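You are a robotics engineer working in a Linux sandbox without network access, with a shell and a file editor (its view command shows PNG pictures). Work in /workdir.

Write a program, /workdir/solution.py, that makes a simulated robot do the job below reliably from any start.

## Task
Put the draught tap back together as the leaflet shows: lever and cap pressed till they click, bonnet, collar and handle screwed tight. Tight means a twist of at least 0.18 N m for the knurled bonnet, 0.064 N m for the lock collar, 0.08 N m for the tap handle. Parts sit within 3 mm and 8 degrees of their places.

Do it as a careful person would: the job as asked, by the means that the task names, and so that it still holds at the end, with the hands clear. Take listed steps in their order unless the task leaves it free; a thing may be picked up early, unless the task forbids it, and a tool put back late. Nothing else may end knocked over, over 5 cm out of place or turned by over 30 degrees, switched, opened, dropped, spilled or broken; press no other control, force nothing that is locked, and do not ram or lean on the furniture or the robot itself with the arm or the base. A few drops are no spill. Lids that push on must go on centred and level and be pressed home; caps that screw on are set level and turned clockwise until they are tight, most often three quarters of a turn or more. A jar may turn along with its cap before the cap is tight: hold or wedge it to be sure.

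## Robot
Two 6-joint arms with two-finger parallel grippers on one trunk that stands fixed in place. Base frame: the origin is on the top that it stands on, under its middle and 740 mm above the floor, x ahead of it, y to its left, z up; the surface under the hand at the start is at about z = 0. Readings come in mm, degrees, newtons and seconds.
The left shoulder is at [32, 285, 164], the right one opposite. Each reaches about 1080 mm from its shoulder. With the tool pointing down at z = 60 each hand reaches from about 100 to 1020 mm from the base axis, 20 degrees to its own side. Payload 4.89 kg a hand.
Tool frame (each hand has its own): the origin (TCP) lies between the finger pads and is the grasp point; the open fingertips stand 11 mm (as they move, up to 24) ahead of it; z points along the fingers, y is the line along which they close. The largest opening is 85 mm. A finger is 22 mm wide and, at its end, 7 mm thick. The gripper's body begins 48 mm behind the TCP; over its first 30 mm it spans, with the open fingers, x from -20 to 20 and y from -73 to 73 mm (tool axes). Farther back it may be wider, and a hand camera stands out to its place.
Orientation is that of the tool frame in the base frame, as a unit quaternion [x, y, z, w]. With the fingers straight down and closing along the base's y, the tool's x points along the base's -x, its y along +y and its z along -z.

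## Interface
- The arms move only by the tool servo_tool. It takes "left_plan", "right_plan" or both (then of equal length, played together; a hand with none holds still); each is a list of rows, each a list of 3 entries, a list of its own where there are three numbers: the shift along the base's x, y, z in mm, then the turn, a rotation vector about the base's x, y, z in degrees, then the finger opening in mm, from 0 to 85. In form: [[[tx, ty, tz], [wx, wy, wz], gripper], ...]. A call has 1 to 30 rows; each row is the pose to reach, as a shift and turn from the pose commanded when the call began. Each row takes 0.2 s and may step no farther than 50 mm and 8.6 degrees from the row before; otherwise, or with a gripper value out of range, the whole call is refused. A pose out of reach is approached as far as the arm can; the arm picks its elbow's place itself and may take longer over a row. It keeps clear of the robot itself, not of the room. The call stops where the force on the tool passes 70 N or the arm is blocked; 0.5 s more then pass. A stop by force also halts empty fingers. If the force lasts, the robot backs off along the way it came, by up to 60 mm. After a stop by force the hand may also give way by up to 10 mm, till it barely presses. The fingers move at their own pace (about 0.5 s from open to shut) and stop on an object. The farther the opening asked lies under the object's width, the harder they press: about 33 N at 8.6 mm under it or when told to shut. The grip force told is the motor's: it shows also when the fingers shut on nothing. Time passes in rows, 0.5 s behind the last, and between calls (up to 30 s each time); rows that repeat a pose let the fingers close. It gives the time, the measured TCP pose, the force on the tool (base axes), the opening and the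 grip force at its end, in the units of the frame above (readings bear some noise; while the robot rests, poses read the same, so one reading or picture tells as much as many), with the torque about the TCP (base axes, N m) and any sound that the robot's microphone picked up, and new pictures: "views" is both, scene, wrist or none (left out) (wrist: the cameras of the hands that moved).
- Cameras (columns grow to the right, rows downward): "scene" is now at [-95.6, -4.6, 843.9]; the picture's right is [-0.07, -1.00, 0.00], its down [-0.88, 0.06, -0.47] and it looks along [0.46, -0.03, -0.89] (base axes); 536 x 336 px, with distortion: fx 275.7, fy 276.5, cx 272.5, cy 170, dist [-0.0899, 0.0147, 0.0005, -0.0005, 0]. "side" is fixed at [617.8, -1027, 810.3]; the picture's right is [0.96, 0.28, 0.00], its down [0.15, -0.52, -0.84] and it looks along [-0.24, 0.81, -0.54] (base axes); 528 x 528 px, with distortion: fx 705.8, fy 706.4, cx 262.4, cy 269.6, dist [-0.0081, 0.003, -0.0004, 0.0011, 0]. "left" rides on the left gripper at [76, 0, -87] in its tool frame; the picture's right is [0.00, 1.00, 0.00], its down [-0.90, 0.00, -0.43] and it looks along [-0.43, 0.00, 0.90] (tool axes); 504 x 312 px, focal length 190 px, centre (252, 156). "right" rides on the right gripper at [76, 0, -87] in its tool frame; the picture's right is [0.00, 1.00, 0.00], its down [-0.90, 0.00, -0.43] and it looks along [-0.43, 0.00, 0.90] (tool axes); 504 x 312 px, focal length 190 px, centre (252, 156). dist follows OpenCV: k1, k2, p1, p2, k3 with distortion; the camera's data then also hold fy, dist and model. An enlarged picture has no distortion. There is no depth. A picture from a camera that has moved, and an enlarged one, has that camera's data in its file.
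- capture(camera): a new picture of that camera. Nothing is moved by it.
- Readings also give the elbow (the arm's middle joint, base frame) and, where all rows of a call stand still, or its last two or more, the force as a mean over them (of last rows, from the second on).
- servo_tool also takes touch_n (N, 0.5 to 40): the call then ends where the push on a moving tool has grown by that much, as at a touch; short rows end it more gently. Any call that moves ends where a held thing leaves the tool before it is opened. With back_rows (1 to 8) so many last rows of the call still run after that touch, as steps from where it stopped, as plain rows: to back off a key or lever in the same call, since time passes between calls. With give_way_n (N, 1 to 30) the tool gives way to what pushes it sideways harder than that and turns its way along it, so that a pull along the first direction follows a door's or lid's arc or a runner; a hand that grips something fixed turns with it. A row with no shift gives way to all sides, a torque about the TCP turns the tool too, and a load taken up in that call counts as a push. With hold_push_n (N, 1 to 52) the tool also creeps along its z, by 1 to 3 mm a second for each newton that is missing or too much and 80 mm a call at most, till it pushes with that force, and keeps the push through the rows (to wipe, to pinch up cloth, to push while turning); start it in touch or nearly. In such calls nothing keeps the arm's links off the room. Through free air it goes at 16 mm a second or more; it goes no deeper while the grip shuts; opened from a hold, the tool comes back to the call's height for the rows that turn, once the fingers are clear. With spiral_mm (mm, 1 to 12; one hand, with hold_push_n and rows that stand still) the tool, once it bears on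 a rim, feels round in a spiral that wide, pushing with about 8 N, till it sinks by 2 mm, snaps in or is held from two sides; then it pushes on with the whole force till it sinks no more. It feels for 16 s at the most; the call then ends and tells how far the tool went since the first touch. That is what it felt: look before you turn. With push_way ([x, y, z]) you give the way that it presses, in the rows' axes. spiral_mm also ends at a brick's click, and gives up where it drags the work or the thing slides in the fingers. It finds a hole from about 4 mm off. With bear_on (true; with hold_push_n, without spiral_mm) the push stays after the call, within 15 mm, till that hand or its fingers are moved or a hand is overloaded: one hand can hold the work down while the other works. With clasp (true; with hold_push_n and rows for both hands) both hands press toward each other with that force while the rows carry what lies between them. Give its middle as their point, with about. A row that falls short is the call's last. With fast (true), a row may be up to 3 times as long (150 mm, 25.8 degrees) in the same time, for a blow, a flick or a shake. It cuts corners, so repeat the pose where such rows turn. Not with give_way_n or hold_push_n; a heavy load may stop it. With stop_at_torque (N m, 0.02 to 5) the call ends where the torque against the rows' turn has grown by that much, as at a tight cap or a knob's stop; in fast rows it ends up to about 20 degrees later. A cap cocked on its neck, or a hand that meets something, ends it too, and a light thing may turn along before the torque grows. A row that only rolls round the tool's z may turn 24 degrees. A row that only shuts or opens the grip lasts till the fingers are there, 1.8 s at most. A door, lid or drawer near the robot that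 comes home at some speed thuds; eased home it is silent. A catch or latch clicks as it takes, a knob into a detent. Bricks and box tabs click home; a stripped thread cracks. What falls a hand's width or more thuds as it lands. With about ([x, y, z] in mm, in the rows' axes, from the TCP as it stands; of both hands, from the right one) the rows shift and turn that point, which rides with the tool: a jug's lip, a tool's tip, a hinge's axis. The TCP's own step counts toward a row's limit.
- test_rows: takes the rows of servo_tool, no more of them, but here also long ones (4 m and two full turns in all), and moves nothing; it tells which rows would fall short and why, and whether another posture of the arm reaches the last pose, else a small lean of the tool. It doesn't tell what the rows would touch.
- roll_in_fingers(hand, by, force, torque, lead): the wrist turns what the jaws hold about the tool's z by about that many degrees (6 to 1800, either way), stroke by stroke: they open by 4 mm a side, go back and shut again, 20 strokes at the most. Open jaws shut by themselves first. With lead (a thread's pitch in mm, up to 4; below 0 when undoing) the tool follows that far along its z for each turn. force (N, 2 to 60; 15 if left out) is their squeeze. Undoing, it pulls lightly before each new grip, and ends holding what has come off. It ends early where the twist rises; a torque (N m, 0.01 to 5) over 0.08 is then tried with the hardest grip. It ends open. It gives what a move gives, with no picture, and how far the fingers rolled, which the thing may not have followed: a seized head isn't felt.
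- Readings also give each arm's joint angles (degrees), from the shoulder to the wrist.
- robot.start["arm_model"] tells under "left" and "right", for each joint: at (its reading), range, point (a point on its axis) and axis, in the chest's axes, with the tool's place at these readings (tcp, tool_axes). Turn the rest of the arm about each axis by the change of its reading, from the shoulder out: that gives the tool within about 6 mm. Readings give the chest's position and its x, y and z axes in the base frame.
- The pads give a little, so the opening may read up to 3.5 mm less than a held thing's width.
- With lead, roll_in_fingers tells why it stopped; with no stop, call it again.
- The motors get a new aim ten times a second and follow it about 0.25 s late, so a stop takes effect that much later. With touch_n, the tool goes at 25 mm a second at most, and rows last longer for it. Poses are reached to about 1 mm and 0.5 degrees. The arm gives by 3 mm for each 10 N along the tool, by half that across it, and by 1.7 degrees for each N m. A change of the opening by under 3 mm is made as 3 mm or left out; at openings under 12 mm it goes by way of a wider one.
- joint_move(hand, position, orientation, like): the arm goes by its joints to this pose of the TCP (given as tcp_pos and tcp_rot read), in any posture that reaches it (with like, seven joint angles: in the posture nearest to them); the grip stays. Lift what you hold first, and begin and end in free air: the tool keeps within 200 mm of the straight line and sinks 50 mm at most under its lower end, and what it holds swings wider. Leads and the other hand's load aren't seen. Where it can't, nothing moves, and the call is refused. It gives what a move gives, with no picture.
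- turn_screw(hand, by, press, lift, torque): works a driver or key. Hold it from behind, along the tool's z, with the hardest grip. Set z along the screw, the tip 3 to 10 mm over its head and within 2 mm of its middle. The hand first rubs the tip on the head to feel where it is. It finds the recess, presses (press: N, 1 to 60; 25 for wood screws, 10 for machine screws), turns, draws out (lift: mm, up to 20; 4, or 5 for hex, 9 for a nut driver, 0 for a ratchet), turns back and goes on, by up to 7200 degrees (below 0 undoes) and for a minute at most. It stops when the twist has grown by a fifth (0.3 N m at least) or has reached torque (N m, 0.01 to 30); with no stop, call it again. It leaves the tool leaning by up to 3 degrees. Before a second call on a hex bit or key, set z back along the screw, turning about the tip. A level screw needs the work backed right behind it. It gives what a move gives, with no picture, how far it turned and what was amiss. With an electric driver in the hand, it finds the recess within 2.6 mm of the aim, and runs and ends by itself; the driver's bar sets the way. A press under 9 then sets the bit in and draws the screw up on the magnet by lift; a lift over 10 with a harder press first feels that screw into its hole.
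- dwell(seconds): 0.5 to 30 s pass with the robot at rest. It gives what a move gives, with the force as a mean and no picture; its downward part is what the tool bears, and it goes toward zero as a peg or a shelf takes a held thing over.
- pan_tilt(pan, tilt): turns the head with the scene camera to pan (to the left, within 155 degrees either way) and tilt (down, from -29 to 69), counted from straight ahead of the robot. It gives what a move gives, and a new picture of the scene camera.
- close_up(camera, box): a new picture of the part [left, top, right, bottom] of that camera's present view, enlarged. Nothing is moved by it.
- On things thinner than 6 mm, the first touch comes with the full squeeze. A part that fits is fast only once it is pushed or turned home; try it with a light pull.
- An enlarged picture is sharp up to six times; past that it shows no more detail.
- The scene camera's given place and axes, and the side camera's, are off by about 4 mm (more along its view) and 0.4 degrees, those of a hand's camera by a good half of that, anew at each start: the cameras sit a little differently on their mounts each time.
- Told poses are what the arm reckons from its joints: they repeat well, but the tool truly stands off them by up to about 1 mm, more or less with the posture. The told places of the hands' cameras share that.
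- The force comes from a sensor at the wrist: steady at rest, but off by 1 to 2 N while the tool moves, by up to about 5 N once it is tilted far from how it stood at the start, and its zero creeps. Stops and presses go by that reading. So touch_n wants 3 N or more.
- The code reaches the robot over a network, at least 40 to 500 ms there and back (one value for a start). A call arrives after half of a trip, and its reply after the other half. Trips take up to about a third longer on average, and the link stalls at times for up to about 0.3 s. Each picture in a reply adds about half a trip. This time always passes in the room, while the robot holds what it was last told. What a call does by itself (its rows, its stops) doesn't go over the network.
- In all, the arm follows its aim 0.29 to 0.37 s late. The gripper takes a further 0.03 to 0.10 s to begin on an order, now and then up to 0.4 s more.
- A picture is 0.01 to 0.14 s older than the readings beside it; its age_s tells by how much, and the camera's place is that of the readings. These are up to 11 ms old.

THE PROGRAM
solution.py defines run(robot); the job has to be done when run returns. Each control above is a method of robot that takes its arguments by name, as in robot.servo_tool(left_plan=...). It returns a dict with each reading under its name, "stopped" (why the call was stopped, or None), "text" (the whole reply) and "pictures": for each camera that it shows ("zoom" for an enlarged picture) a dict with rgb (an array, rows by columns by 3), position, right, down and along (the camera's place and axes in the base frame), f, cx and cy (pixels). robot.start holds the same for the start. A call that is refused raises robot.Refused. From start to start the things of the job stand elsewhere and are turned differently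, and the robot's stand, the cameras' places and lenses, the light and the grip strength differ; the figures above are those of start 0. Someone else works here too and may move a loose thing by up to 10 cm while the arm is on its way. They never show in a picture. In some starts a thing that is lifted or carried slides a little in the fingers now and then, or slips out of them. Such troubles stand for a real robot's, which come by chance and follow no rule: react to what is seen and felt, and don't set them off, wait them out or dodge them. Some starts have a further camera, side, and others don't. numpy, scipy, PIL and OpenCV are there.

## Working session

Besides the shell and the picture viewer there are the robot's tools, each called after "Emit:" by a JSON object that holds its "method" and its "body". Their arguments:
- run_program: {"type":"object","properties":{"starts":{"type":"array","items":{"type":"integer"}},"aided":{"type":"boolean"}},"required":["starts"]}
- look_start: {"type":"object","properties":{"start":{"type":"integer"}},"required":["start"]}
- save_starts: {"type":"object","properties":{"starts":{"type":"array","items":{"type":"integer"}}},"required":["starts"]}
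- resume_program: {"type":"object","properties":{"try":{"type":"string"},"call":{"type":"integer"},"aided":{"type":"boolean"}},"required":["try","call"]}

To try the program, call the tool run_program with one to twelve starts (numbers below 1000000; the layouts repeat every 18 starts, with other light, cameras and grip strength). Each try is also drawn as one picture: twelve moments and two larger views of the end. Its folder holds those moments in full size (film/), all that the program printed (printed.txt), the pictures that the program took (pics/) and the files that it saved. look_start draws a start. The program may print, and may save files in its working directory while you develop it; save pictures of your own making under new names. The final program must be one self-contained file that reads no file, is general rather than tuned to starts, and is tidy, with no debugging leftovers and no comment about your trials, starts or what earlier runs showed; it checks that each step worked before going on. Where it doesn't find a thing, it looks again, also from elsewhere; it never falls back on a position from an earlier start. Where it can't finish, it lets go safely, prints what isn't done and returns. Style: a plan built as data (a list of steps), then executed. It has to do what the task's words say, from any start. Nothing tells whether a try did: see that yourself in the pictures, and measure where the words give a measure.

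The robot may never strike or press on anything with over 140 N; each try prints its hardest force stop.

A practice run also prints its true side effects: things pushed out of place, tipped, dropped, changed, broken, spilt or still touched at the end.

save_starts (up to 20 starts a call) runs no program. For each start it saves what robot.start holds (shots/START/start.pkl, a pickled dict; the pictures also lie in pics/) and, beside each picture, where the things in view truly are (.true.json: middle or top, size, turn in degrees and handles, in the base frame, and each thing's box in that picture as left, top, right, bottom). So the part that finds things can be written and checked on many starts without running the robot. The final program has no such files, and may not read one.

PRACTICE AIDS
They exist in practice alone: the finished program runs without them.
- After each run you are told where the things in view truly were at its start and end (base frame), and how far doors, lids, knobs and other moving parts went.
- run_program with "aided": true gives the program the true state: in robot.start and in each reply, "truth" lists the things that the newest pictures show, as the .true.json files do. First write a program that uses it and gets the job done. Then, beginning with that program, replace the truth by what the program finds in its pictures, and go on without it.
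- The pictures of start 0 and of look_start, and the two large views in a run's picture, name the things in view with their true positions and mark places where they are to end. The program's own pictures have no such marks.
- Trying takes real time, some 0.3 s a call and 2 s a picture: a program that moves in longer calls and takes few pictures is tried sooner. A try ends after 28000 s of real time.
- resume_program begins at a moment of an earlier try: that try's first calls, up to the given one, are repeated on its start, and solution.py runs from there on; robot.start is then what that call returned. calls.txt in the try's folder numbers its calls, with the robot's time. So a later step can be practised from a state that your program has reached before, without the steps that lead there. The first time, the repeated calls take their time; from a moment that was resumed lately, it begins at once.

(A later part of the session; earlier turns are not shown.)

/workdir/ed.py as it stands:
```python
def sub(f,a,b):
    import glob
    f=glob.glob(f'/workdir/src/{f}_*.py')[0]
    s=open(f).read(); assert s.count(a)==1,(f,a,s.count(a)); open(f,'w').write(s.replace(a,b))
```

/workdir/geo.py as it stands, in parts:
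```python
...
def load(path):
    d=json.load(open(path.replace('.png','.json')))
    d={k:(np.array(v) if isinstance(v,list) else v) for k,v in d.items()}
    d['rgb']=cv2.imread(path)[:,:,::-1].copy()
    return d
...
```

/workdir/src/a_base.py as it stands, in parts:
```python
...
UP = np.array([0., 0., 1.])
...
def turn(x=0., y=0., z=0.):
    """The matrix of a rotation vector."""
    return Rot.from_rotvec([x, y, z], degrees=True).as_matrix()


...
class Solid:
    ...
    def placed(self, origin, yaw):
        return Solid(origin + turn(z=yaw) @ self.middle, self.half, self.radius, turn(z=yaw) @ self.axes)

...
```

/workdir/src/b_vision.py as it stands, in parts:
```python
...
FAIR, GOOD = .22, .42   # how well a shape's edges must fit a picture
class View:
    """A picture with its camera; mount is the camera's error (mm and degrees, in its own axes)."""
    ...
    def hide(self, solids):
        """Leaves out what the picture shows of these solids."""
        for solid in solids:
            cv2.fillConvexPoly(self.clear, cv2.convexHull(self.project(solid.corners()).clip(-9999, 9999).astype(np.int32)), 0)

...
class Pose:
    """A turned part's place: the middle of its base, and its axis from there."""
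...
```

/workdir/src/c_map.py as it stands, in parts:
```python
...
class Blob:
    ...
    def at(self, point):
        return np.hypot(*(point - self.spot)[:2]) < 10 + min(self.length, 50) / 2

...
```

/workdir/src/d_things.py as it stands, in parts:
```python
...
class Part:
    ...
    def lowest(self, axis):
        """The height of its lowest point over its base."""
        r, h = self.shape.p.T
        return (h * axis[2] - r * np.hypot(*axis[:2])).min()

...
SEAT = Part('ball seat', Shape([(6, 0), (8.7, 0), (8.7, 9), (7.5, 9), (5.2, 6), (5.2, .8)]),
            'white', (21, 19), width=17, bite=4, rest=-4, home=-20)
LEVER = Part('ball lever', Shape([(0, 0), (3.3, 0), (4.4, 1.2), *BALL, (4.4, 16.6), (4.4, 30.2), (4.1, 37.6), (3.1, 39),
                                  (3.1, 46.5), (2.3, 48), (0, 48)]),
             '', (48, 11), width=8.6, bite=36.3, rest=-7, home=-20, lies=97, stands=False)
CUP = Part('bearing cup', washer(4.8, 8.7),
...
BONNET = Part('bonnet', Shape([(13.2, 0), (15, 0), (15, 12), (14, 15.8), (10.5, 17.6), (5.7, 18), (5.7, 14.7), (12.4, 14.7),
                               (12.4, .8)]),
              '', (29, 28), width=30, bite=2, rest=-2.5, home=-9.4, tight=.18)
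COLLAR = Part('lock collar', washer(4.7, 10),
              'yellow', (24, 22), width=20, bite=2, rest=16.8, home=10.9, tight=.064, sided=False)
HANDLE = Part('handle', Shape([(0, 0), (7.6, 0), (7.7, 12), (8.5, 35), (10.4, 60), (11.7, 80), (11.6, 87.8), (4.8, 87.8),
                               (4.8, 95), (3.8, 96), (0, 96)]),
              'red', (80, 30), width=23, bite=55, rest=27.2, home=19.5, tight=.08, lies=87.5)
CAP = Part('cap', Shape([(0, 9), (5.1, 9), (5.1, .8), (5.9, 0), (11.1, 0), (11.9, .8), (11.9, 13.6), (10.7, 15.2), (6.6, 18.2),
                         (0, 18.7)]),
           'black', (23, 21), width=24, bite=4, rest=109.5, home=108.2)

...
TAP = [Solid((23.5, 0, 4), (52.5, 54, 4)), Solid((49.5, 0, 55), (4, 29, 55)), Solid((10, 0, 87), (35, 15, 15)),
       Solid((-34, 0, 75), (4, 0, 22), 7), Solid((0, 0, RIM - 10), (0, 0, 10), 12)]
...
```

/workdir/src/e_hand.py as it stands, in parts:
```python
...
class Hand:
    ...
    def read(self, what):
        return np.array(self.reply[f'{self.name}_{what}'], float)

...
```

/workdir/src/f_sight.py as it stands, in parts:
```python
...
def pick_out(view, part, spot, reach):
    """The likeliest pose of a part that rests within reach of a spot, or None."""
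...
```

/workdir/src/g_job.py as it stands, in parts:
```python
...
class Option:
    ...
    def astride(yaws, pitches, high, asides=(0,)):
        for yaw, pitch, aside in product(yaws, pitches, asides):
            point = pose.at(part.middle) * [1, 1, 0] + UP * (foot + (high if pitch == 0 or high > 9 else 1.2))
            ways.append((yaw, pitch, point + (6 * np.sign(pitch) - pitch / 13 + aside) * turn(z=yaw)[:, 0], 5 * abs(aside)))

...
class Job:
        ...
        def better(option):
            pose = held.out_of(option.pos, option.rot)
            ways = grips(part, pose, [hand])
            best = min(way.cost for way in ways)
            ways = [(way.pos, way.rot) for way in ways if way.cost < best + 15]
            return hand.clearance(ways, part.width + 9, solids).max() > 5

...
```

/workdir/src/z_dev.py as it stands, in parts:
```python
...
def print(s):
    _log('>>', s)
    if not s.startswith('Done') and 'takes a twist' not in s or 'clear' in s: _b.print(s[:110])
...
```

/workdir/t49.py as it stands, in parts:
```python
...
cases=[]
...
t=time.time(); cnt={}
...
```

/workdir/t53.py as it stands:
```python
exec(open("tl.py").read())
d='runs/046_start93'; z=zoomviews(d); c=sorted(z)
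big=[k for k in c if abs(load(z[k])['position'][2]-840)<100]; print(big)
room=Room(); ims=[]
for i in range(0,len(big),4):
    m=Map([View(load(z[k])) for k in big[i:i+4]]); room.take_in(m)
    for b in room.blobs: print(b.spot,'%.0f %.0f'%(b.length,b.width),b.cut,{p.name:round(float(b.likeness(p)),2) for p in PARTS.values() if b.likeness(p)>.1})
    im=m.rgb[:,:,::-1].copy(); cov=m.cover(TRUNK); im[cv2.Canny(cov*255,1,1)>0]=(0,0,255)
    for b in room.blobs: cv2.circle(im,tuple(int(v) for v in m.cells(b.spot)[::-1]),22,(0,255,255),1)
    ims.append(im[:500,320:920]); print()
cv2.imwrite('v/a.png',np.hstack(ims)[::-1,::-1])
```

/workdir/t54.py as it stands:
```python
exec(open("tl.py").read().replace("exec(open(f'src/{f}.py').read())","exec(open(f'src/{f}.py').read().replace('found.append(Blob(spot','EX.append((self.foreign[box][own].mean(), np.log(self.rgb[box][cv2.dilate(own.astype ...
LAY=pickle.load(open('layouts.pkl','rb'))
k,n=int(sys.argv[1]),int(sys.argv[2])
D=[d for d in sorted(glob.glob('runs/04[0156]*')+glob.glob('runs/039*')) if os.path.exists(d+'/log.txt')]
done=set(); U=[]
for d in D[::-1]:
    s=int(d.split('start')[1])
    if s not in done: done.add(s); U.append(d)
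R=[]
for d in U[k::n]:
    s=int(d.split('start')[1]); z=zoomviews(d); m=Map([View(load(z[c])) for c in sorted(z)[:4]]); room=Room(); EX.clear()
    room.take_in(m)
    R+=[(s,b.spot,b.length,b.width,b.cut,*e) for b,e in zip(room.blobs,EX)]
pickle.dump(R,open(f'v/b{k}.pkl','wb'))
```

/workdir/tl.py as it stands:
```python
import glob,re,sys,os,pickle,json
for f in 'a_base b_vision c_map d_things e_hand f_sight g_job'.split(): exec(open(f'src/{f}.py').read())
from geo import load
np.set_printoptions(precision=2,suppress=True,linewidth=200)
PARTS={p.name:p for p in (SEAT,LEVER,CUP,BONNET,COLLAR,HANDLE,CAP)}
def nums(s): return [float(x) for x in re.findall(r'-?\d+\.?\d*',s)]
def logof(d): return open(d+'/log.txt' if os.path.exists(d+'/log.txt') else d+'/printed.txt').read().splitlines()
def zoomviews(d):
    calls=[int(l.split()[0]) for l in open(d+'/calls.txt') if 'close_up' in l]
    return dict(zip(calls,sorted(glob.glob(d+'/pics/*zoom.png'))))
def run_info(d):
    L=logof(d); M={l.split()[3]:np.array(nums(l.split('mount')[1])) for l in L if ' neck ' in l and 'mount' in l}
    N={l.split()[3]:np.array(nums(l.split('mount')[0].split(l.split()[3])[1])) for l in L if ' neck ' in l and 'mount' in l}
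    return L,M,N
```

Emit:
{"method": "run_program", "body": {"starts": [65,57,93,100,101,102,103,104,105,106,107,111], "aided": true}}

```text
start 65: the program ran to its end; ended at 720 s after 425 calls; force stops 0; side effects: none; picture: runs/047_start65/film.png
truly, at the start (base frame, mm): ball seat middle [223.0, 290.0, 5.0], turned 17.0 degrees; bearing cup middle [311.0, -306.0, 5.0], turned 108.0 degrees; ball lever middle [366.0, 22.0, 6.0], turned 29.0 degrees; knurled bonnet middle [411.0, 155.0, 9.0], turned 113.0 degrees; lock collar middle [411.0, 100.0, 5.0], turned 171.0 degrees; tap handle middle [307.0, -167.0, 58.0], turned -96.0 degrees; handle cap middle [407.0, -45.0, 10.0], turned 101.0 degrees; tap leaflet middle [581.0, 112.0, 133.0], turned -85.0 degrees; drying board middle [310.0, -132.0, 14.0], turned -96.0 degrees
truly, at the end (base frame, mm): ball seat middle [275.0, 70.0, 103.0], turned 23.0 degrees; bearing cup middle [275.0, 70.0, 119.0], turned 113.0 degrees; ball lever middle [275.0, 70.0, 122.0], turned -113.0 degrees; knurled bonnet middle [275.0, 70.0, 118.0], turned -88.0 degrees; lock collar middle [275.0, 70.0, 134.0], turned 42.0 degrees; tap handle middle [275.0, 70.0, 186.0], turned -44.0 degrees; handle cap middle [275.0, 70.0, 236.0], turned 107.0 degrees; tap leaflet middle [581.0, 112.0, 133.0], turned -85.0 degrees
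ball seat: the ball seat is no longer as it was seen; looking again
Done: move the hands clear.

start 57: the program ran to its end; ended at 636 s after 350 calls; force stops 1, the hardest at 70 N; side effects: none; picture: runs/047_start57/film.png
truly, at the start (base frame, mm): ball seat middle [179.0, 209.0, 5.0], turned 141.0 degrees; bearing cup middle [188.0, -27.0, 5.0], turned -35.0 degrees; ball lever middle [264.0, 142.0, 6.0], turned -87.0 degrees; knurled bonnet middle [-30.0, 160.0, 9.0], turned 137.0 degrees; lock collar middle [324.0, 216.0, 5.0], turned -63.0 degrees; tap handle middle [214.0, -172.0, 58.0], turned -72.0 degrees; handle cap middle [49.0, -115.0, 10.0], turned -50.0 degrees; tap leaflet middle [524.0, 142.0, 133.0], turned -94.0 degrees
truly, at the end (base frame, mm): ball seat middle [225.0, 70.0, 103.0], turned 115.0 degrees; bearing cup middle [225.0, 70.0, 119.0], turned -62.0 degrees; ball lever middle [225.0, 70.0, 122.0], turned 35.0 degrees; knurled bonnet middle [225.0, 70.0, 118.0], turned 23.0 degrees; lock collar middle [225.0, 70.0, 134.0], turned -77.0 degrees; tap handle middle [225.0, 70.0, 186.0], turned -20.0 degrees; handle cap middle [225.0, 70.0, 236.0], turned -54.0 degrees; tap leaflet middle [524.0, 142.0, 133.0], turned -94.0 degrees
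Done: move the hands clear.

start 93: the program ran to its end; ended at 958 s after 502 calls; force stops 0; side effects: none; picture: runs/047_start93/film.png
truly, at the start (base frame, mm): ball seat middle [179.0, 209.0, 5.0], turned 141.0 degrees; bearing cup middle [188.0, -27.0, 5.0], turned -35.0 degrees; ball lever middle [264.0, 142.0, 6.0], turned -87.0 degrees; knurled bonnet middle [-30.0, 160.0, 9.0], turned 137.0 degrees; lock collar middle [324.0, 216.0, 5.0], turned -63.0 degrees; tap handle middle [214.0, -172.0, 58.0], turned -72.0 degrees; handle cap middle [49.0, -115.0, 10.0], turned -50.0 degrees; tap leaflet middle [523.0, 142.0, 133.0], turned -94.0 degrees
truly, at the end (base frame, mm): ball seat middle [225.0, 70.0, 104.0], turned 53.0 degrees; bearing cup middle [225.0, 70.0, 119.0], turned 104.0 degrees; ball lever middle [225.0, 70.0, 122.0], turned 12.0 degrees; knurled bonnet middle [225.0, 70.0, 118.0], turned -136.0 degrees; lock collar middle [225.0, 70.0, 134.0], turned -86.0 degrees; tap handle middle [225.0, 70.0, 186.0], turned -26.0 degrees; handle cap middle [225.0, 70.0, 236.0], turned -59.0 degrees; tap leaflet middle [523.0, 142.0, 133.0], turned -94.0 degrees
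bearing cup: it slipped out of the fingers; looking for it
bonnet: it slipped out of the fingers; looking for it
bonnet: the bonnet is no longer as it was seen; looking again
bonnet: the bonnet is no longer as it was seen; looking again
bonnet: the fingers closed to 24 mm, not on the bonnet; looking again
bonnet: the bonnet is no longer as it was seen; looking again
Done: move the hands clear.

start 100: the program ran to its end; ended at 694 s after 412 calls; force stops 0; side effects: none; picture: runs/047_start100/film.png
truly, at the start (base frame, mm): ball seat middle [185.0, 97.0, 5.0], turned 29.0 degrees; bearing cup middle [236.0, 2.0, 5.0], turned 174.0 degrees; ball lever middle [357.0, 8.0, 6.0], turned -51.0 degrees; knurled bonnet middle [76.0, 230.0, 9.0], turned 130.0 degrees; lock collar middle [216.0, 315.0, 5.0], turned 55.0 degrees; tap handle middle [357.0, -122.0, 58.0], turned -85.0 degrees; handle cap middle [255.0, -214.0, 10.0], turned -61.0 degrees; tap leaflet middle [541.0, 234.0, 133.0], turned -106.0 degrees; drying board middle [354.0, -87.0, 14.0], turned -85.0 degrees
truly, at the end (base frame, mm): ball seat middle [275.0, 120.0, 104.0], turned 27.0 degrees; bearing cup middle [275.0, 120.0, 119.0], turned 151.0 degrees; ball lever middle [275.0, 120.0, 122.0], turned -139.0 degrees; knurled bonnet middle [275.0, 120.0, 118.0], turned -10.0 degrees; lock collar middle [275.0, 120.0, 134.0], turned 50.0 degrees; tap handle middle [275.0, 120.0, 186.0], turned -39.0 degrees; handle cap middle [275.0, 120.0, 236.0], turned -66.0 degrees; tap leaflet middle [541.0, 234.0, 133.0], turned -106.0 degrees
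ball seat: the ball seat is no longer as it was seen; looking again
ball lever: it slipped out of the fingers; looking for it
Done: move the hands clear.

start 101: the program ran to its end; ended at 765 s after 431 calls; force stops 0; side effects: none; picture: runs/047_start101/film.png
truly, at the start (base frame, mm): ball seat middle [223.0, 290.0, 5.0], turned 17.0 degrees; bearing cup middle [311.0, -306.0, 5.0], turned 108.0 degrees; ball lever middle [366.0, 22.0, 6.0], turned 29.0 degrees; knurled bonnet middle [411.0, 155.0, 9.0], turned 113.0 degrees; lock collar middle [411.0, 100.0, 5.0], turned 171.0 degrees; tap handle middle [307.0, -167.0, 58.0], turned -96.0 degrees; handle cap middle [407.0, -45.0, 10.0], turned 101.0 degrees; tap leaflet middle [581.0, 112.0, 133.0], turned -85.0 degrees; drying board middle [310.0, -132.0, 14.0], turned -96.0 degrees
truly, at the end (base frame, mm): ball seat middle [275.0, 70.0, 103.0], turned 30.0 degrees; bearing cup middle [275.0, 70.0, 119.0], turned 121.0 degrees; ball lever middle [275.0, 70.0, 122.0], turned -108.0 degrees; knurled bonnet middle [275.0, 70.0, 118.0], turned -92.0 degrees; lock collar middle [275.0, 70.0, 134.0], turned 167.0 degrees; tap handle middle [275.0, 70.0, 186.0], turned -45.0 degrees; handle cap middle [275.0, 70.0, 236.0], turned 107.0 degrees; tap leaflet middle [581.0, 112.0, 133.0], turned -85.0 degrees
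ball seat: the fingers closed to 0 mm, not on the ball seat; looking again
ball seat: the ball seat is no longer as it was seen; looking again
Done: move the hands clear.

start 102: the program ran to its end; ended at 693 s after 355 calls; force stops 0; side effects: none; picture: runs/047_start102/film.png
truly, at the start (base frame, mm): ball seat middle [385.0, 137.0, 5.0], turned -149.0 degrees; bearing cup middle [440.0, -68.0, 5.0], turned -13.0 degrees; ball lever middle [253.0, -169.0, 6.0], turned -94.0 degrees; knurled bonnet middle [322.0, -53.0, 9.0], turned 100.0 degrees; lock collar middle [178.0, 0.0, 5.0], turned 144.0 degrees; tap handle middle [386.0, -229.0, 58.0], turned -91.0 degrees; handle cap middle [214.0, -109.0, 10.0], turned 21.0 degrees; tap leaflet middle [595.0, 12.0, 133.0], turned -86.0 degrees; drying board middle [386.0, -194.0, 14.0], turned -91.0 degrees
truly, at the end (base frame, mm): ball seat middle [325.0, 20.0, 104.0], turned -159.0 degrees; bearing cup middle [325.0, 20.0, 119.0], turned -21.0 degrees; ball lever middle [325.0, 20.0, 122.0], turned 38.0 degrees; knurled bonnet middle [325.0, 20.0, 118.0], turned 45.0 degrees; lock collar middle [325.0, 20.0, 134.0], turned 59.0 degrees; tap handle middle [325.0, 20.0, 186.0], turned 43.0 degrees; handle cap middle [325.0, 20.0, 236.0], turned 20.0 degrees; drying board middle [386.0, -194.0, 14.0], turned -91.0 degrees
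Done: move the hands clear.

start 103: the program ran to its end; ended at 645 s after 373 calls; force stops 0; side effects: none; picture: runs/047_start103/film.png
truly, at the start (base frame, mm): ball seat middle [274.0, 151.0, 5.0], turned -59.0 degrees; bearing cup middle [256.0, -269.0, 5.0], turned -82.0 degrees; ball lever middle [151.0, -98.0, 6.0], turned -92.0 degrees; knurled bonnet middle [404.0, -3.0, 9.0], turned -70.0 degrees; lock collar middle [397.0, 198.0, 5.0], turned -31.0 degrees; tap handle middle [376.0, -262.0, 58.0], turned -77.0 degrees; handle cap middle [322.0, 84.0, 10.0], turned 0.0 degrees; tap leaflet middle [566.0, 79.0, 133.0], turned -98.0 degrees; drying board middle [368.0, -228.0, 14.0], turned -77.0 degrees
truly, at the end (base frame, mm): ball seat middle [275.0, -30.0, 104.0], turned -63.0 degrees; bearing cup middle [275.0, -30.0, 119.0], turned -104.0 degrees; ball lever middle [275.0, -30.0, 122.0], turned 109.0 degrees; knurled bonnet middle [275.0, -30.0, 118.0], turned 54.0 degrees; lock collar middle [275.0, -30.0, 134.0], turned -43.0 degrees; tap handle middle [275.0, -30.0, 186.0], turned -18.0 degrees; handle cap middle [275.0, -30.0, 236.0], turned -19.0 degrees; drying board middle [368.0, -228.0, 14.0], turned -77.0 degrees
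bearing cup: the bearing cup is no longer as it was seen; looking again
Done: move the hands clear.

start 104: the program ran to its end; ended at 673 s after 369 calls; force stops 0; side effects: none; picture: runs/047_start104/film.png
truly, at the start (base frame, mm): ball seat middle [439.0, 30.0, 5.0], turned 138.0 degrees; bearing cup middle [354.0, -133.0, 5.0], turned 26.0 degrees; ball lever middle [344.0, -251.0, 16.0], turned -58.0 degrees; knurled bonnet middle [237.0, 1.0, 9.0], turned -139.0 degrees; lock collar middle [445.0, 90.0, 5.0], turned -139.0 degrees; tap handle middle [317.0, -282.0, 58.0], turned -100.0 degrees; handle cap middle [309.0, -133.0, 10.0], turned -163.0 degrees; tap leaflet middle [585.0, -9.0, 133.0], turned -92.0 degrees; drying board middle [323.0, -247.0, 14.0], turned -100.0 degrees
truly, at the end (base frame, mm): ball seat middle [325.0, -30.0, 103.0], turned 134.0 degrees; bearing cup middle [325.0, -30.0, 119.0], turned -1.0 degrees; ball lever middle [325.0, -30.0, 122.0], turned 151.0 degrees; knurled bonnet middle [325.0, -30.0, 118.0], turned 143.0 degrees; lock collar middle [325.0, -30.0, 134.0], turned -33.0 degrees; tap handle middle [325.0, -30.0, 186.0], turned -50.0 degrees; handle cap middle [325.0, -30.0, 236.0], turned -170.0 degrees; drying board middle [323.0, -247.0, 14.0], turned -100.0 degrees
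ball lever: the fingers met something on their way down to the ball lever; looking again
ball lever: it slipped out of the fingers; looking for it
bonnet: it slipped out of the fingers; looking for it
Done: move the hands clear.

start 105: the program ran to its end; ended at 699 s after 379 calls; force stops 0; side effects: none; picture: runs/047_start105/film.png
truly, at the start (base frame, mm): ball seat middle [370.0, 54.0, 5.0], turned -28.0 degrees; bearing cup middle [243.0, 68.0, 5.0], turned -21.0 degrees; ball lever middle [222.0, 132.0, 6.0], turned -152.0 degrees; knurled bonnet middle [47.0, 97.0, 9.0], turned -170.0 degrees; lock collar middle [372.0, 167.0, 5.0], turned 63.0 degrees; tap handle middle [290.0, -250.0, 58.0], turned -82.0 degrees; handle cap middle [140.0, -44.0, 10.0], turned -99.0 degrees; tap leaflet middle [537.0, 62.0, 133.0], turned -93.0 degrees; drying board middle [286.0, -215.0, 14.0], turned -82.0 degrees
truly, at the end (base frame, mm): ball seat middle [225.0, -30.0, 103.0], turned -66.0 degrees; bearing cup middle [225.0, -30.0, 119.0], turned -42.0 degrees; ball lever middle [225.0, -30.0, 122.0], turned 39.0 degrees; knurled bonnet middle [225.0, -30.0, 118.0], turned -114.0 degrees; lock collar middle [225.0, -30.0, 134.0], turned 45.0 degrees; tap handle middle [225.0, -30.0, 186.0], turned -20.0 degrees; handle cap middle [225.0, -30.0, 236.0], turned -126.0 degrees
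ball seat: the ball seat is no longer as it was seen; looking again
Done: move the hands clear.

start 106: the program ran to its end; ended at 783 s after 426 calls; force stops 0; side effects: none; picture: runs/047_start106/film.png
truly, at the start (base frame, mm): ball seat middle [272.0, 210.0, 5.0], turned 16.0 degrees; bearing cup middle [423.0, -155.0, 5.0], turned -108.0 degrees; ball lever middle [183.0, -1.0, 6.0], turned 39.0 degrees; knurled bonnet middle [164.0, 195.0, 9.0], turned 62.0 degrees; lock collar middle [214.0, 414.0, 5.0], turned 174.0 degrees; tap handle middle [242.0, -152.0, 58.0], turned -92.0 degrees; handle cap middle [347.0, 22.0, 10.0], turned 23.0 degrees; tap leaflet middle [535.0, 127.0, 133.0], turned -85.0 degrees; drying board middle [244.0, -117.0, 14.0], turned -92.0 degrees
truly, at the end (base frame, mm): ball seat middle [225.0, 70.0, 104.0], turned -1.0 degrees; bearing cup middle [225.0, 70.0, 119.0], turned -109.0 degrees; ball lever middle [225.0, 70.0, 122.0], turned 106.0 degrees; knurled bonnet middle [225.0, 70.0, 118.0], turned -174.0 degrees; lock collar middle [225.0, 70.0, 134.0], turned -175.0 degrees; tap handle middle [225.0, 70.0, 186.0], turned -35.0 degrees; handle cap middle [225.0, 70.0, 236.0], turned 20.0 degrees; tap leaflet middle [535.0, 127.0, 133.0], turned -85.0 degrees
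bearing cup: the fingers closed to 0 mm, not on the bearing cup; looking again
Done: move the hands clear.

start 107: the program ran to its end; ended at 650 s after 388 calls; force stops 0; side effects: none; picture: runs/047_start107/film.png
truly, at the start (base frame, mm): ball seat middle [107.0, -2.0, 5.0], turned 156.0 degrees; bearing cup middle [390.0, -151.0, 5.0], turned -157.0 degrees; ball lever middle [475.0, -319.0, 6.0], turned -118.0 degrees; knurled bonnet middle [462.0, -86.0, 9.0], turned 11.0 degrees; lock collar middle [325.0, 22.0, 5.0], turned -34.0 degrees; tap handle middle [359.0, -368.0, 58.0], turned -62.0 degrees; handle cap middle [326.0, -195.0, 10.0], turned -103.0 degrees; tap leaflet middle [635.0, -61.0, 133.0], turned -90.0 degrees; drying board middle [343.0, -337.0, 14.0], turned -62.0 degrees
truly, at the end (base frame, mm): ball seat middle [325.0, -80.0, 103.0], turned -173.0 degrees; bearing cup middle [325.0, -80.0, 119.0], turned -178.0 degrees; ball lever middle [325.0, -80.0, 122.0], turned -111.0 degrees; knurled bonnet middle [325.0, -80.0, 118.0], turned 126.0 degrees; lock collar middle [325.0, -80.0, 134.0], turned 140.0 degrees; tap handle middle [325.0, -80.0, 186.0], turned 90.0 degrees; handle cap middle [325.0, -80.0, 236.0], turned -98.0 degrees; drying board middle [343.0, -337.0, 14.0], turned -62.0 degrees
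Done: move the hands clear.

start 111: the program ran to its end; ended at 751 s after 431 calls; force stops 0; side effects: none; picture: runs/047_start111/film.png
truly, at the start (base frame, mm): ball seat middle [179.0, 209.0, 5.0], turned 141.0 degrees; bearing cup middle [188.0, -27.0, 5.0], turned -35.0 degrees; ball lever middle [264.0, 142.0, 6.0], turned -87.0 degrees; knurled bonnet middle [-30.0, 160.0, 9.0], turned 137.0 degrees; lock collar middle [324.0, 216.0, 5.0], turned -63.0 degrees; tap handle middle [214.0, -172.0, 58.0], turned -72.0 degrees; handle cap middle [49.0, -115.0, 10.0], turned -50.0 degrees; tap leaflet middle [524.0, 142.0, 133.0], turned -94.0 degrees; drying board middle [203.0, -139.0, 14.0], turned -72.0 degrees
truly, at the end (base frame, mm): ball seat middle [225.0, 70.0, 103.0], turned 56.0 degrees; bearing cup middle [225.0, 71.0, 119.0], turned -64.0 degrees; ball lever middle [225.0, 70.0, 122.0], turned 17.0 degrees; knurled bonnet middle [225.0, 70.0, 118.0], turned 9.0 degrees; lock collar middle [225.0, 70.0, 134.0], turned -73.0 degrees; tap handle middle [225.0, 70.0, 186.0], turned -17.0 degrees; handle cap middle [225.0, 70.0, 236.0], turned -54.0 degrees; tap leaflet middle [524.0, 142.0, 133.0], turned -94.0 degrees
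bonnet: the fingers closed to 24 mm, not on the bonnet; looking again
bonnet: the bonnet is no longer as it was seen; looking again
bonnet: the bonnet is no longer as it was seen; looking again
bonnet: the fingers closed to 24 mm, not on the bonnet; looking again
Done: move the hands clear.
```

```bash
cd /workdir && grep -B3 -A3 'force on the tool' runs/047_start57/log.txt | cut -c1-200; echo == 111; grep -A40 "Done: put on the bearing" runs/047_start111/log.txt | grep -v test_rows| cut -c1-170 | head -34; echo == 93;  grep -A60 "Done: put on the bearing" runs/047_start93/log.txt | grep -v test_rows| cut -c1-170 | head -42
```

```text
[92 t146] >> Done: drop in the ball seat.
[95 t149] pick_out ball lever [267.85 144.1   -0.5 ] 28 mid [264.16 142.97   5.98] slant 96.9 yaw -179 score 0.42
[98 t153] pin_down mid [264.29 142.26   4.88] slant 97.0 yaw 180 score 0.31
[101 t160]    ! servo_tool stopped in row 1 (left hand): the force on the tool passed its limit at 70 N (the readings are from after the stop); the commanded pose is now the measured one
[102 t162] took left yaw 90 lean -165 [ -3.92 -23.83  16.01] F [-0.5 -0.2  0.4] Tz 0.02 w 47.6 gf 31.4
[107 t173] put down [375.6 279.6  53.8]
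[111 t179] pick_out ball lever [380.29 279.57  -0.5 ] 28 mid [371.75 280.91   6.4 ] slant 97.0 yaw 80 score 0.43
== 111
[174 t283] >> Done: put on the bearing cup.
[177 t287] pick_out bonnet [  48.92 -115.19   -0.6 ] 28 mid [  48.55 -115.86   10.63] slant 178.2 yaw 12 score 0.28
[180 t292] pin_down mid [  49.89 -114.98    9.  ] slant 180.0 yaw 106 score 0.24
[185 t301] >> bonnet: the fingers closed to 24 mm, not on the bonnet; looking again
[188 t304] pick_out bonnet [  48.55 -115.86   -0.6 ] 28 mid [  48.86 -115.64   10.39] slant 178.1 yaw 49 score 0.28
[193 t317] pin_down None
[193 t317] >> bonnet: the bonnet is no longer as it was seen; looking again
[196 t322] pick_out bonnet [  48.86 -115.64   -0.6 ] 28 mid [  49.65 -115.78   10.36] slant 178.8 yaw 100 score 0.29
[199 t328] pin_down None
[199 t328] >> bonnet: the bonnet is no longer as it was seen; looking again
[202 t334] pick_out bonnet [  49.65 -115.78   -0.6 ] 28 mid [  49.69 -115.63   10.27] slant 178.5 yaw 140 score 0.30
[205 t340] pin_down mid [  48.58 -114.78    9.  ] slant 180.0 yaw -2 score 0.22
[210 t348] >> bonnet: the fingers closed to 24 mm, not on the bonnet; looking again
[217 t362] pick_out bonnet [-30.77 157.85  -0.6 ] 28 mid [-30.57 159.58   7.8 ] slant 1.6 yaw 91 score 0.54
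[220 t365] pin_down mid [-30.23 159.86   9.  ] slant 0.0 yaw -135 score 0.60
[224 t372] took left yaw 45 lean 0 [ 0.17  0.   25.1 ] F [ 0.3  0.1 -0.3] Tz 0.00 w 29.9 gf 28.2
[228 t378] in_fingers shift [ 0.   -0.   -0.22] lean 0.0 score 0.51
[228 t378]    true-est [-0.02  0.06  0.22] tilt 0
[230 t384]   push 4 False h 0.22  F [-0.2  0.1  0. ] Tz 0.02 w 29.9 gf 28.2
[231 t386]   push 3.5 True h -2.28  F [ 1.4  0.5 -1.1] Tz 0.02 w 29.9 gf 27.7
[231 t386] set on -2.28 (rest -2.5) off [0.08 0.42] F [ 1.4  0.5 -1.1] Tz 0.02 w 29.9 gf 27.7
[234 t397]   twist 320 False h -3.5 F [-0.2  0.8  3.1] Tz 0.04 w 29.9 gf 27.9 
[240 t410]   twist 320 False h -5.1 F [3.2 0.4 0. ] Tz 0.03 w 29.9 gf 27.8 
[244 t420]   twist 320 False h -6.0 F [3.4 0.3 0.3] Tz 0.03 w 29.6 gf 27.7 
[248 t430]   twist 320 False h -7.7 F [ 2.8 -0.4  0.2] Tz 0.04 w 29.6 gf 27.3 
[252 t441]   twist 320 False h -8.6 F [-0.2  0.7  0.4] Tz 0.16 w 29.6 gf 27.5 
[256 t448]   twist 19 True h -9.0 F [0.3 0.3 0.4] Tz -0.14 w 29.6 gf 27.5 
[260 t452]   twist 3 True h -9.3 F [-0.1  0.6  0.3] Tz -0.14 w 29.6 gf 27.0 
[270 t465]   tighten [0.2  0.24 0.18 0.19 0.2  0.25 0.25]
[270 t465] >> bonnet: it takes a twist of 0.25 N m
[275 t469] on_tap -0.51 true (array([225.,  70., 118.]), 0, 9.0) score 0.60 off [0.13 0.12] slant 0.2
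[275 t469] >> Done: screw on the bonnet.
[278 t474] pick_out lock collar [321.41 215.8   -0.6 ] 28 mid [323.48 215.47   4.36] slant 0.9 yaw -78 score 0.77
[281 t477] pin_down mid [323.72 215.6    4.16] slant 0.0 yaw -43 score 0.78
== 93
[241 t433] >> Done: put on the bearing cup.
[244 t438] pick_out bonnet [-34.29 162.61  -0.3 ] 28 mid [-29.81 160.05   7.31] slant 0.9 yaw 107 score 0.47
[247 t441] pin_down mid [-29.89 160.22   8.88] slant 0.0 yaw -117 score 0.48
[251 t449] took left yaw 75 lean 0 [-0.23  0.   25.12] F [ 1.2  0.6 -0.6] Tz -0.03 w 29.6 gf 42.8
[253 t453]    ! servo_tool heard: thud | stopped in row 12 (left hand): the held thing left the tool; the commanded pose is now the measured one | stopped in row 12 (left
[253 t453] >> bonnet: it slipped out of the fingers; looking for it
[256 t456] pick_out bonnet [155.6  71.2  -0.3] 28 None
[263 t471] pick_out bonnet [  46.34 -109.49   -0.3 ] 28 mid [  50.21 -116.09    9.53] slant 179.6 yaw -175 score 0.28
[266 t478] pin_down None
[266 t478] >> bonnet: the bonnet is no longer as it was seen; looking again
[269 t483] pick_out bonnet [  50.21 -116.09   -0.3 ] 28 mid [  50.   -115.99    9.51] slant 177.2 yaw 129 score 0.29
[272 t490] pin_down None
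[272 t490] >> bonnet: the bonnet is no longer as it was seen; looking again
[275 t496] pick_out bonnet [  50.   -115.99   -0.3 ] 28 mid [  50.06 -115.89    9.32] slant 177.4 yaw 135 score 0.29
[282 t504] pin_down mid [  49.1  -114.97    9.3 ] slant 180.0 yaw 170 score 0.23
[287 t514] >> bonnet: the fingers closed to 24 mm, not on the bonnet; looking again
[290 t518] pick_out bonnet [  50.06 -115.89   -0.3 ] 28 mid [  50.12 -116.06    9.43] slant 177.4 yaw 149 score 0.28
[297 t527] pin_down None
[297 t527] >> bonnet: the bonnet is no longer as it was seen; looking again
[300 t532] scan [  46.34 -109.49    9.  ] 3
[305 t542] scan [155.6  71.2   0. ] 4
[308 t547] pick_out bonnet [78.88 74.65 -0.3 ] 28 mid [79.67 74.21  8.69] slant 2.6 yaw 84 score 0.38
[312 t558] pin_down mid [79.5  74.69  8.6 ] slant 0.0 yaw 27 score 0.47
[316 t566] took left yaw -165 lean 0 [-0.4 -0.  25.4] F [0.6 0.7 0. ] Tz -0.02 w 30.0 gf 42.8
[321 t578] in_fingers shift [ 0.    0.   -1.78] lean 0.0 score 0.45
[321 t578]    true-est [-0.54  0.64  0.58] tilt 0
[323 t585]   push 4 False h 0.28  F [0.6 0.3 0.5] Tz -0.02 w 29.6 gf 43.1
[324 t587]   push 3.5 True h -2.82  F [0.8 0.3 1.1] Tz -0.02 w 29.6 gf 42.7
[324 t587] set on -2.82 (rest -2.5) off [-0.13 -0.78] F [0.8 0.3 1.1] Tz -0.02 w 29.6 gf 42.7
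[327 t598]   twist 320 False h -4.1 F [-3.4 -0.4  4.3] Tz 0.02 w 29.6 gf 42.6 
[334 t614]   twist 320 False h -5.2 F [-2.3 -5.1  1.2] Tz 0.00 w 29.2 gf 43.5 
[338 t626]   twist 320 False h -6.2 F [-2.7 -4.3  1.2] Tz 0.00 w 29.6 gf 42.9 
[342 t637]   twist 320 False h -7.6 F [-2.5 -3.7  1.2] Tz 0.00 w 30.0 gf 42.7 
[346 t649]   twist 320 False h -9.4 F [-3.3 -3.7  1.1] Tz 0.14 w 30.0 gf 43.0 
[350 t657]   twist 20 True h -9.0 F [0.5 0.6 1.3] Tz -0.24 w 29.6 gf 42.2 
[354 t662]   twist 1 True h -9.4 F [0.8 0.8 1.7] Tz -0.21 w 29.6 gf 42.4 
[360 t671]   tighten [0.2  0.46 0.26]
[360 t671] >> bonnet: it takes a twist of 0.26 N m
[365 t676] on_tap -1.19 true (array([225.,  70., 118.]), 0, -136.0) score 0.48 off [0.09 0.3 ] slant 0.2
[365 t676] >> Done: screw on the bonnet.
[368 t680] pick_out lock collar [314.89 219.78  -0.3 ] 28 mid [324.44 216.1    6.36] slant 0.4 yaw -174 score 0.64
[371 t684] pin_down mid [324.52 216.11   3.85] slant 0.0 yaw -48 score 0.58
```

```bash
cd /workdir && echo == 104;  grep -A60 "Done: drop in the ball" runs/047_start104/log.txt | grep -v test_rows| cut -c1-170 | head -24; ls runs/047_start111/o*.png | sed 's/.*\///' | tr '\n' ' '
```

```text
== 104
[74 t111] >> Done: drop in the ball seat.
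[77 t115] pick_out ball lever [ 323.22 -249.67    9.7 ] 62 mid [ 343.2  -251.52   12.77] slant 96.9 yaw 9 score 0.31
[81 t125] pin_down mid [ 342.71 -251.55    6.28] slant 97.0 yaw 9 score 0.34
[84 t130] >> ball lever: the fingers met something on their way down to the ball lever; looking again
[88 t136] pick_out ball lever [ 343.2  -251.52    9.7 ] 28 mid [ 343.96 -251.49   13.83] slant 96.5 yaw 9 score 0.33
[91 t141] pin_down mid [ 343.91 -251.48   15.09] slant 97.0 yaw 9 score 0.41
[95 t149] took right yaw 9 lean -97 [38.34  0.   16.34] F [-0.8 -1.3 -0.3] Tz -0.01 w 8.3 gf 44.8
[100 t158] put down [ 472.6 -327.8   54.8]
[103 t163] pick_out ball lever [ 460.   -320.66   -0.3 ] 28 mid [ 459.91 -320.5     4.67] slant 97.1 yaw -30 score 0.46
[107 t171] pin_down mid [ 460.89 -320.8     5.08] slant 97.0 yaw -30 score 0.49
[111 t179]    ! servo_tool stopped in row 5 (right hand): the held thing left the tool; the commanded pose is now the measured one | stopped in row 5 (right hand): the he
[111 t179] >> ball lever: it slipped out of the fingers; looking for it
[115 t185] pick_out ball lever [ 481.8 -332.6   -0.3] 28 mid [ 462.54 -321.74    5.09] slant 97.0 yaw -31 score 0.48
[119 t194] pin_down mid [ 463.31 -322.29    5.08] slant 97.0 yaw -30 score 0.48
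[123 t202] took right yaw -30 lean -45 [17.04 -0.   47.47] F [-2.3 -1.4  1.3] Tz -0.24 w 8.3 gf 44.3
[126 t206] in_fingers shift [ 1.75 -0.    1.75] lean 0.0 score 0.46
[126 t206]    true-est [-0.06 -0.65 -1.46] tilt 1
[127 t210]   push 4 False h -5.22  F [ 1.7  1.3 -0.6] Tz -0.21 w 8.3 gf 44.6
[128 t213]   push 3.5 True h -8.98  F [2.  1.5 0.4] Tz -0.22 w 8.3 gf 44.5
[128 t213] set on -8.98 (rest -7.0) off [0.46 0.1 ] F [2.  1.5 0.4] Tz -0.22 w 8.3 gf 44.5
[129 t215]    ! servo_tool heard: snap
[129 t215]   push 25 False h -21.28 heard: snap F [ 0.7 -0.8 14.1] Tz -0.28 w 8.3 gf 44.7
[135 t222] on_tap -1.07 true (array([325., -30., 123.]), 1, 174.0) score 0.51 off [ 0.35 -0.29] slant 1.1
[135 t222] >> Done: press in the ball lever.
o01_pick.png o02_pin.png o03_pick.png o04_pin.png o05_hold.png o06_pick.png o07_pin.png o08_pick.png o09_pin.png o10_pick.png o11_pin.png o12_hold.png o13_tap.png o14_pick.png o15_pin.png o16_hold.png o17_tap.png o18_pick.png o19_pin.png o20_pick.png o21_pin.png o22_pick.png o23_pin.png o24_pick.png o25_pin.png o26_pick.png o27_pin.png o28_hold.png o29_tap.png o30_pick.png o31_pin.png o32_hold.png o33_tap.png o34_pick.png o35_pin.png o36_hold.png o37_tap.png o38_pick.png o39_pick.png o40_pick.png o41_pin.png o42_hold.png o43_tap.png 
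```

```bash
cd /workdir && sed -i 's/046_start93/047_start111/' t53.py && python t53.py; grep "survey\|scan" runs/047_start111/log.txt | cut -c1-200
```

```text
[6, 7, 8, 9, 403, 404, 405, 406]
[-33.11 154.48   9.  ] 50 31 False {'bonnet': 0.23}
[  46.58 -118.56    9.  ] 22 22 False {'bonnet': 0.28, 'cap': 0.69}
[175.18 206.29   9.  ] 19 19 False {'ball seat': 0.66, 'bonnet': 0.12}
[183.76 -30.28   9.  ] 22 21 False {'bearing cup': 0.6, 'bonnet': 0.23}
[ 225.36 -183.7    64.  ] 33 29 True {'bonnet': 0.13, 'handle': 0.43}
[264.16 138.81   9.  ] 48 11 False {'ball lever': 1.0, 'bonnet': 0.17}
[319.07 212.42   9.  ] 23 22 False {'bonnet': 0.16, 'lock collar': 0.75}

[  46.34 -118.25    9.  ] 22 21 False {'bonnet': 0.27, 'cap': 0.7}
[296.56  82.38  64.  ] 75 36 True {'handle': 0.72}
[ 225.36 -183.7    64.  ] 33 29 True {'bonnet': 0.13, 'handle': 0.43}

[9 t8] survey {'leaflet': (array([432.5, 146.5]), np.float64(-4.0)), 'tap': (array([222.5,  66.5]), np.float64(0.0)), 'board': (array([ 200.5, -141.5]), np.float64(109.0))} 7
[396 t699] scan [334.84  69.87   0.  ] 1
[406 t711] survey {'leaflet': (array([434.84, 149.87]), np.float64(-4.0)), 'tap': (array([224.84,  69.87]), np.float64(0.0)), 'board': (array([ 202.84, -138.13]), np.float64(109.0))} 1
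```

View /workdir/v/a.png

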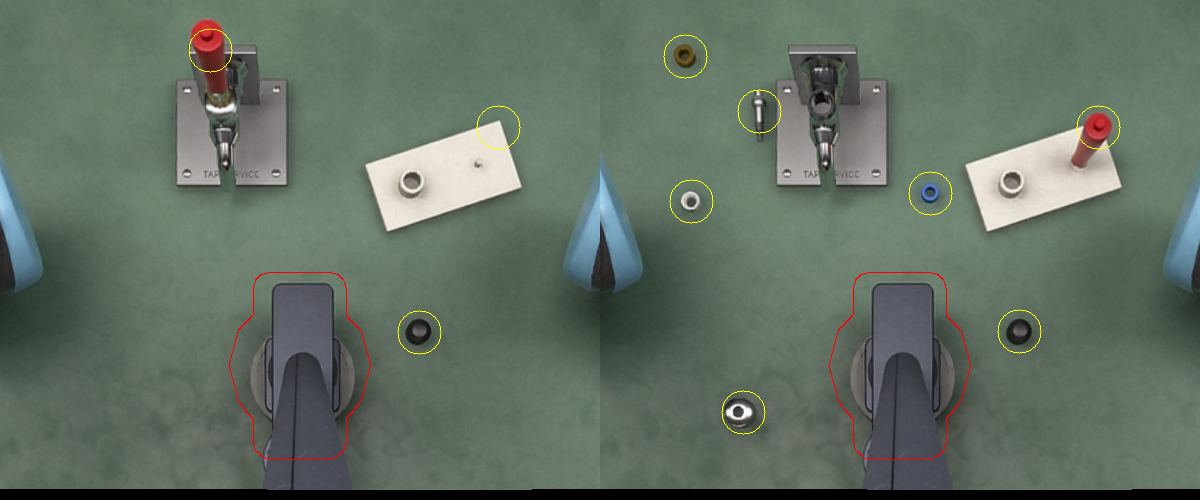

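```bash
cd /workdir && python - <<'E'
from ed import sub
sub('c',"mask = ((self.foreign > .5) & ~covered | coloured)","mask = ((self.foreign > .85) & ~covered | coloured)")
sub('c'," or not table.any() or (self.foreign[box][own] > .9).sum() < 30:"," or not table.any():")
sub('g',"""UP * (foot + (high if pitch == 0 or high > 9 else 1.2))""","""UP * (foot + high)""")
sub('g',"""(15, -15, 30, -30) if pose.axis[2] > 0 else (45, -45), part.bite)""","""(15, -15, 30, -30) if pose.axis[2] > 0 else (45, -45), part.bite if part is HANDLE else 1.2)""")
sub('g',"""            astride(along + 90, (0,), 1.2, (0, 3, -3, 6, -6))
            astride(along + 90, (15, -15), 1.2)""","""            astride(along + 90, (0,), 2.3, (0, 3, -3, 6, -6))
            astride(along + 90, (15, -15), 2)""")
sub('f',"""def pin_down(""","""def mistaken(view, part, pose):
    \"\"\"Whether a weak fit is really another part without a colour, which fits that place better.\"\"\"
    spot = np.r_[pose.at(part.middle)[:2], pose.base[2] + part.lowest(pose.axis)]
    rivals = (pick_out(view, other, spot, 8) for other in (BONNET, CAP) if other is not part)
    return pose.score < GOOD and any(rival and rival.score > max(GOOD, pose.score + .1) for rival in rivals)


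def pin_down(""")
sub('g',"""                if not pose:
                    break
                if pose.axis @""","""                if not pose or mistaken(view, part, pose):
                    break
                if pose.axis @""")
E
sed -i 's/runs\/04\[0156\]\*/runs\/04[01567]*/' t54.py; for k in 0 1; do python t54.py $k 2 & done; wait
python - <<'E'
import pickle,numpy as np,collections
np.set_printoptions(precision=2,suppress=True,linewidth=200)
LAY=pickle.load(open('layouts.pkl','rb')); R=sum((pickle.load(open(f'v/b{k}.pkl','rb')) for k in range(2)),[])
T=collections.defaultdict(list);F=[]; seen=collections.defaultdict(set)
for s,spot,l,w,cut,mf,sd in R:
    d={n:np.hypot(*(np.array(t['centre'])-spot)[:2]) for n,t in LAY[s%18][1].items() if 'leaflet' not in n and 'board' not in n}
    n=min(d,key=d.get)
    if d[n]<20:
        seen[s].add(n)
        if not cut: T[n].append((l,w))
    else: F.append((s,tuple(spot[:2].round().tolist()),int(l),int(w),bool(cut)))
for n,v in T.items(): print(n,len(v),np.percentile(v,[0,10,50,90,100],axis=0).T.round().tolist())
print(F); print({s:{n for n in LAY[s%18][1] if 'leaflet' not in n and 'board' not in n}-v for s,v in seen.items() if len(v)<7})
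E
cat t49.py
```

```text
knurled bonnet 30 [[26.0, 27.0, 28.0, 28.0, 30.0], [25.0, 26.0, 27.0, 28.0, 28.0]]
handle cap 35 [[21.0, 21.0, 21.0, 23.0, 24.0], [19.0, 20.0, 20.0, 21.0, 21.0]]
ball seat 33 [[18.0, 18.0, 19.0, 21.0, 21.0], [17.0, 18.0, 18.0, 19.0, 19.0]]
bearing cup 34 [[20.0, 21.0, 22.0, 23.0, 25.0], [19.0, 19.0, 20.0, 21.0, 21.0]]
ball lever 25 [[37.0, 39.0, 46.0, 48.0, 50.0], [8.0, 9.0, 10.0, 11.0, 13.0]]
lock collar 34 [[22.0, 22.0, 24.0, 25.0, 25.0], [20.0, 20.0, 21.0, 22.0, 22.0]]
[(57, (237.0, -178.0), 33, 29, True), (107, (15.0, -610.0), 10, 10, True), (97, (434.0, -219.0), 82, 30, True), (65, (329.0, -174.0), 69, 30, True), (104, (332.0, -301.0), 76, 30, True), (62, (14.0, -610.0), 15, 8, True)]
{57: {'tap handle'}, 107: {'ball seat'}, 101: {'ball seat'}, 99: {'ball lever'}, 97: {'tap handle'}, 95: {'ball lever', 'tap handle'}, 64: {'lock collar'}, 55: {'ball lever'}, 65: {'ball seat', 'tap handle'}, 106: {'lock collar'}, 104: {'ball lever', 'tap handle'}, 100: {'lock collar'}, 96: {'bearing cup'}, 91: {'ball lever'}, 68: {'ball lever'}, 60: {'bearing cup'}, 59: {'ball lever'}, 77: {'ball lever'}}
"""regression of pick_out over saved runs:  t49.py k n [part]"""
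exec(open("tl.py").read())
import time
k,n=int(sys.argv[1]),int(sys.argv[2]); only=sys.argv[3] if len(sys.argv)>3 else None
cases=[]
for d in sorted(glob.glob('runs/03[3-9]*')+glob.glob('runs/04[0145]*')):
    if not os.path.exists(d+'/log.txt'): continue
    L,M,N=run_info(d); z=zoomviews(d)
    if len(M)<2: continue
    for i,l in enumerate(L):
        m=re.match(r'\[(\d+) t\d+\] pick_out (.*?) \[(.*?)\] (\d+) (.*)',l)
        if not m or only and m[2]!=only: continue
        took=[x for x in L[i+1:i+4] if ' took ' in x]; took=took and ' pick_out ' not in L[i+1]+L[min(i+2,len(L)-1)] and took[0].split()[3]
        cases.append((d,int(m[1]),z[max(c for c in z if c<=int(m[1]))],M,N,took,PARTS[m[2]],np.array(nums(m[3])),int(m[4]),m[5],sum('on_tap' in x for x in L[:i])))
t=time.time(); cnt={}
for d,call,f,M,N,took,part,spot,reach,res,_ in cases[k::n]:
    pic=load(f); hand=took or ('left' if pic['position'][1]>N['right'][1] else 'right'); v=View(pic,M[hand])
    neck=N['right']; v.hide([s.placed(neck*[1,1,0],0) for s in TAP[1:]])
    p=pick_out(v,part,spot,reach); old=nums(res) if res.startswith('mid') else None
    if p is None: tag='none' if old is None else 'LOST'
    elif old is None: tag='NEW'
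    else:
        ax=turn(z=old[4])@turn(y=old[3])@UP
        tag='same' if np.linalg.norm((p.at(part.middle)-old[:3])[:2])<2 and (ax@p.axis>.95 or not part.sided and ax@p.axis<-.95) else 'DIFF'
    cnt[tag]=cnt.get(tag,0)+1
    if tag.isupper(): print(tag,d[5:],call,part.name,bool(took),spot,res[:70],'->',p and (p.at(part.middle),round(slant(p.axis)),round(bearing(p.axis)),round(p.score,2)),flush=True)
print(cnt,time.time()-t)
```

```bash
cd /workdir && python - <<'E'
from ed import sub
sub('d',"'white', (21, 19)","'white', (20, 18)")
sub('d',"'', (48, 11)","'', (46, 10)")
sub('d',"'', (29, 28)","'', (28, 27)")
sub('d',"'yellow', (24, 22)","'yellow', (24, 21)")
sub('d',"'black', (23, 21)","'black', (22, 20)")
s=open('t49.py').read()
s=s.replace("glob.glob('runs/03[3-9]*')+glob.glob('runs/04[0145]*')","glob.glob('runs/039*')+glob.glob('runs/04[014567]*')")
s=s[:s.index("t=time.time()")]+'''
t=time.time(); cnt={}
for d,call,f,M,N,took,part,spot,reach,res,_ in cases[k::n]:
    old=nums(res) if res.startswith('mid') else None
    if not old or old[5]>=GOOD: continue
    pic=load(f); hand=took or ('left' if pic['position'][1]>N['right'][1] else 'right'); v=View(pic,M[hand])
    neck=N['right']; v.hide([s.placed(neck*[1,1,0],0) for s in TAP[1:]])
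    ax=turn(z=old[4])@turn(y=old[3])@UP; p=Pose(np.array(old[:3])-part.middle*ax,ax,old[5])
    r=bool(mistaken(v,part,p)); cnt[r,bool(took)]=cnt.get((r,bool(took)),0)+1
    if r or not took: print(r,d[5:],call,part.name,bool(took),res[:70],flush=True)
print(cnt,time.time()-t)
'''
open('t55.py','w').write(s)
E
for k in 0 1; do python t55.py $k 2 > v/t55_$k.txt & done; wait; sort v/t55_*.txt
```

```text
False 041_start87 78 ball seat False mid [294.99 -71.82  17.76] slant 90.1 yaw -2 score 0.35
False 044_start59 465 handle False mid [ 337.5  -295.82   23.22] slant 75.1 yaw -90 score 0.36
False 045_start55 107 ball lever False mid [ 361.72 -133.98    9.13] slant 95.7 yaw -117 score 0.34
False 045_start62 444 handle False mid [146.2   22.87  23.07] slant 75.0 yaw -47 score 0.35
False 045_start68 114 ball lever False mid [ 344.67 -248.55   15.35] slant 81.2 yaw 15 score 0.21
False 047_start104 77 ball lever False mid [ 343.2  -251.52   12.77] slant 96.9 yaw 9 score 0.31
True 041_start54 308 bonnet False mid [ 156.03 -163.91   10.3 ] slant 178.4 yaw 85 score 0.30
True 041_start54 314 bonnet False mid [ 156.   -164.11   10.05] slant 178.6 yaw 113 score 0.31
True 041_start54 325 bonnet False mid [ 156.21 -163.9    10.37] slant 178.4 yaw 97 score 0.29
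True 041_start54 333 bonnet False mid [ 156.29 -163.87    9.98] slant 178.5 yaw 100 score 0.30
True 047_start111 177 bonnet False mid [  48.55 -115.86   10.63] slant 178.2 yaw 12 score 0.28
True 047_start111 188 bonnet False mid [  48.86 -115.64   10.39] slant 178.1 yaw 49 score 0.28
True 047_start111 196 bonnet False mid [  49.65 -115.78   10.36] slant 178.8 yaw 100 score 0.29
True 047_start111 202 bonnet False mid [  49.69 -115.63   10.27] slant 178.5 yaw 140 score 0.30
True 047_start93 263 bonnet False mid [  50.21 -116.09    9.53] slant 179.6 yaw -175 score 0.28
True 047_start93 269 bonnet False mid [  50.   -115.99    9.51] slant 177.2 yaw 129 score 0.29
True 047_start93 275 bonnet False mid [  50.06 -115.89    9.32] slant 177.4 yaw 135 score 0.29
True 047_start93 290 bonnet False mid [  50.12 -116.06    9.43] slant 177.4 yaw 149 score 0.28
{(False, True): 34, (True, False): 6, (False, False): 4} 63.657912254333496
{(False, True): 38, (True, False): 6, (False, False): 2} 66.2349362373352
```

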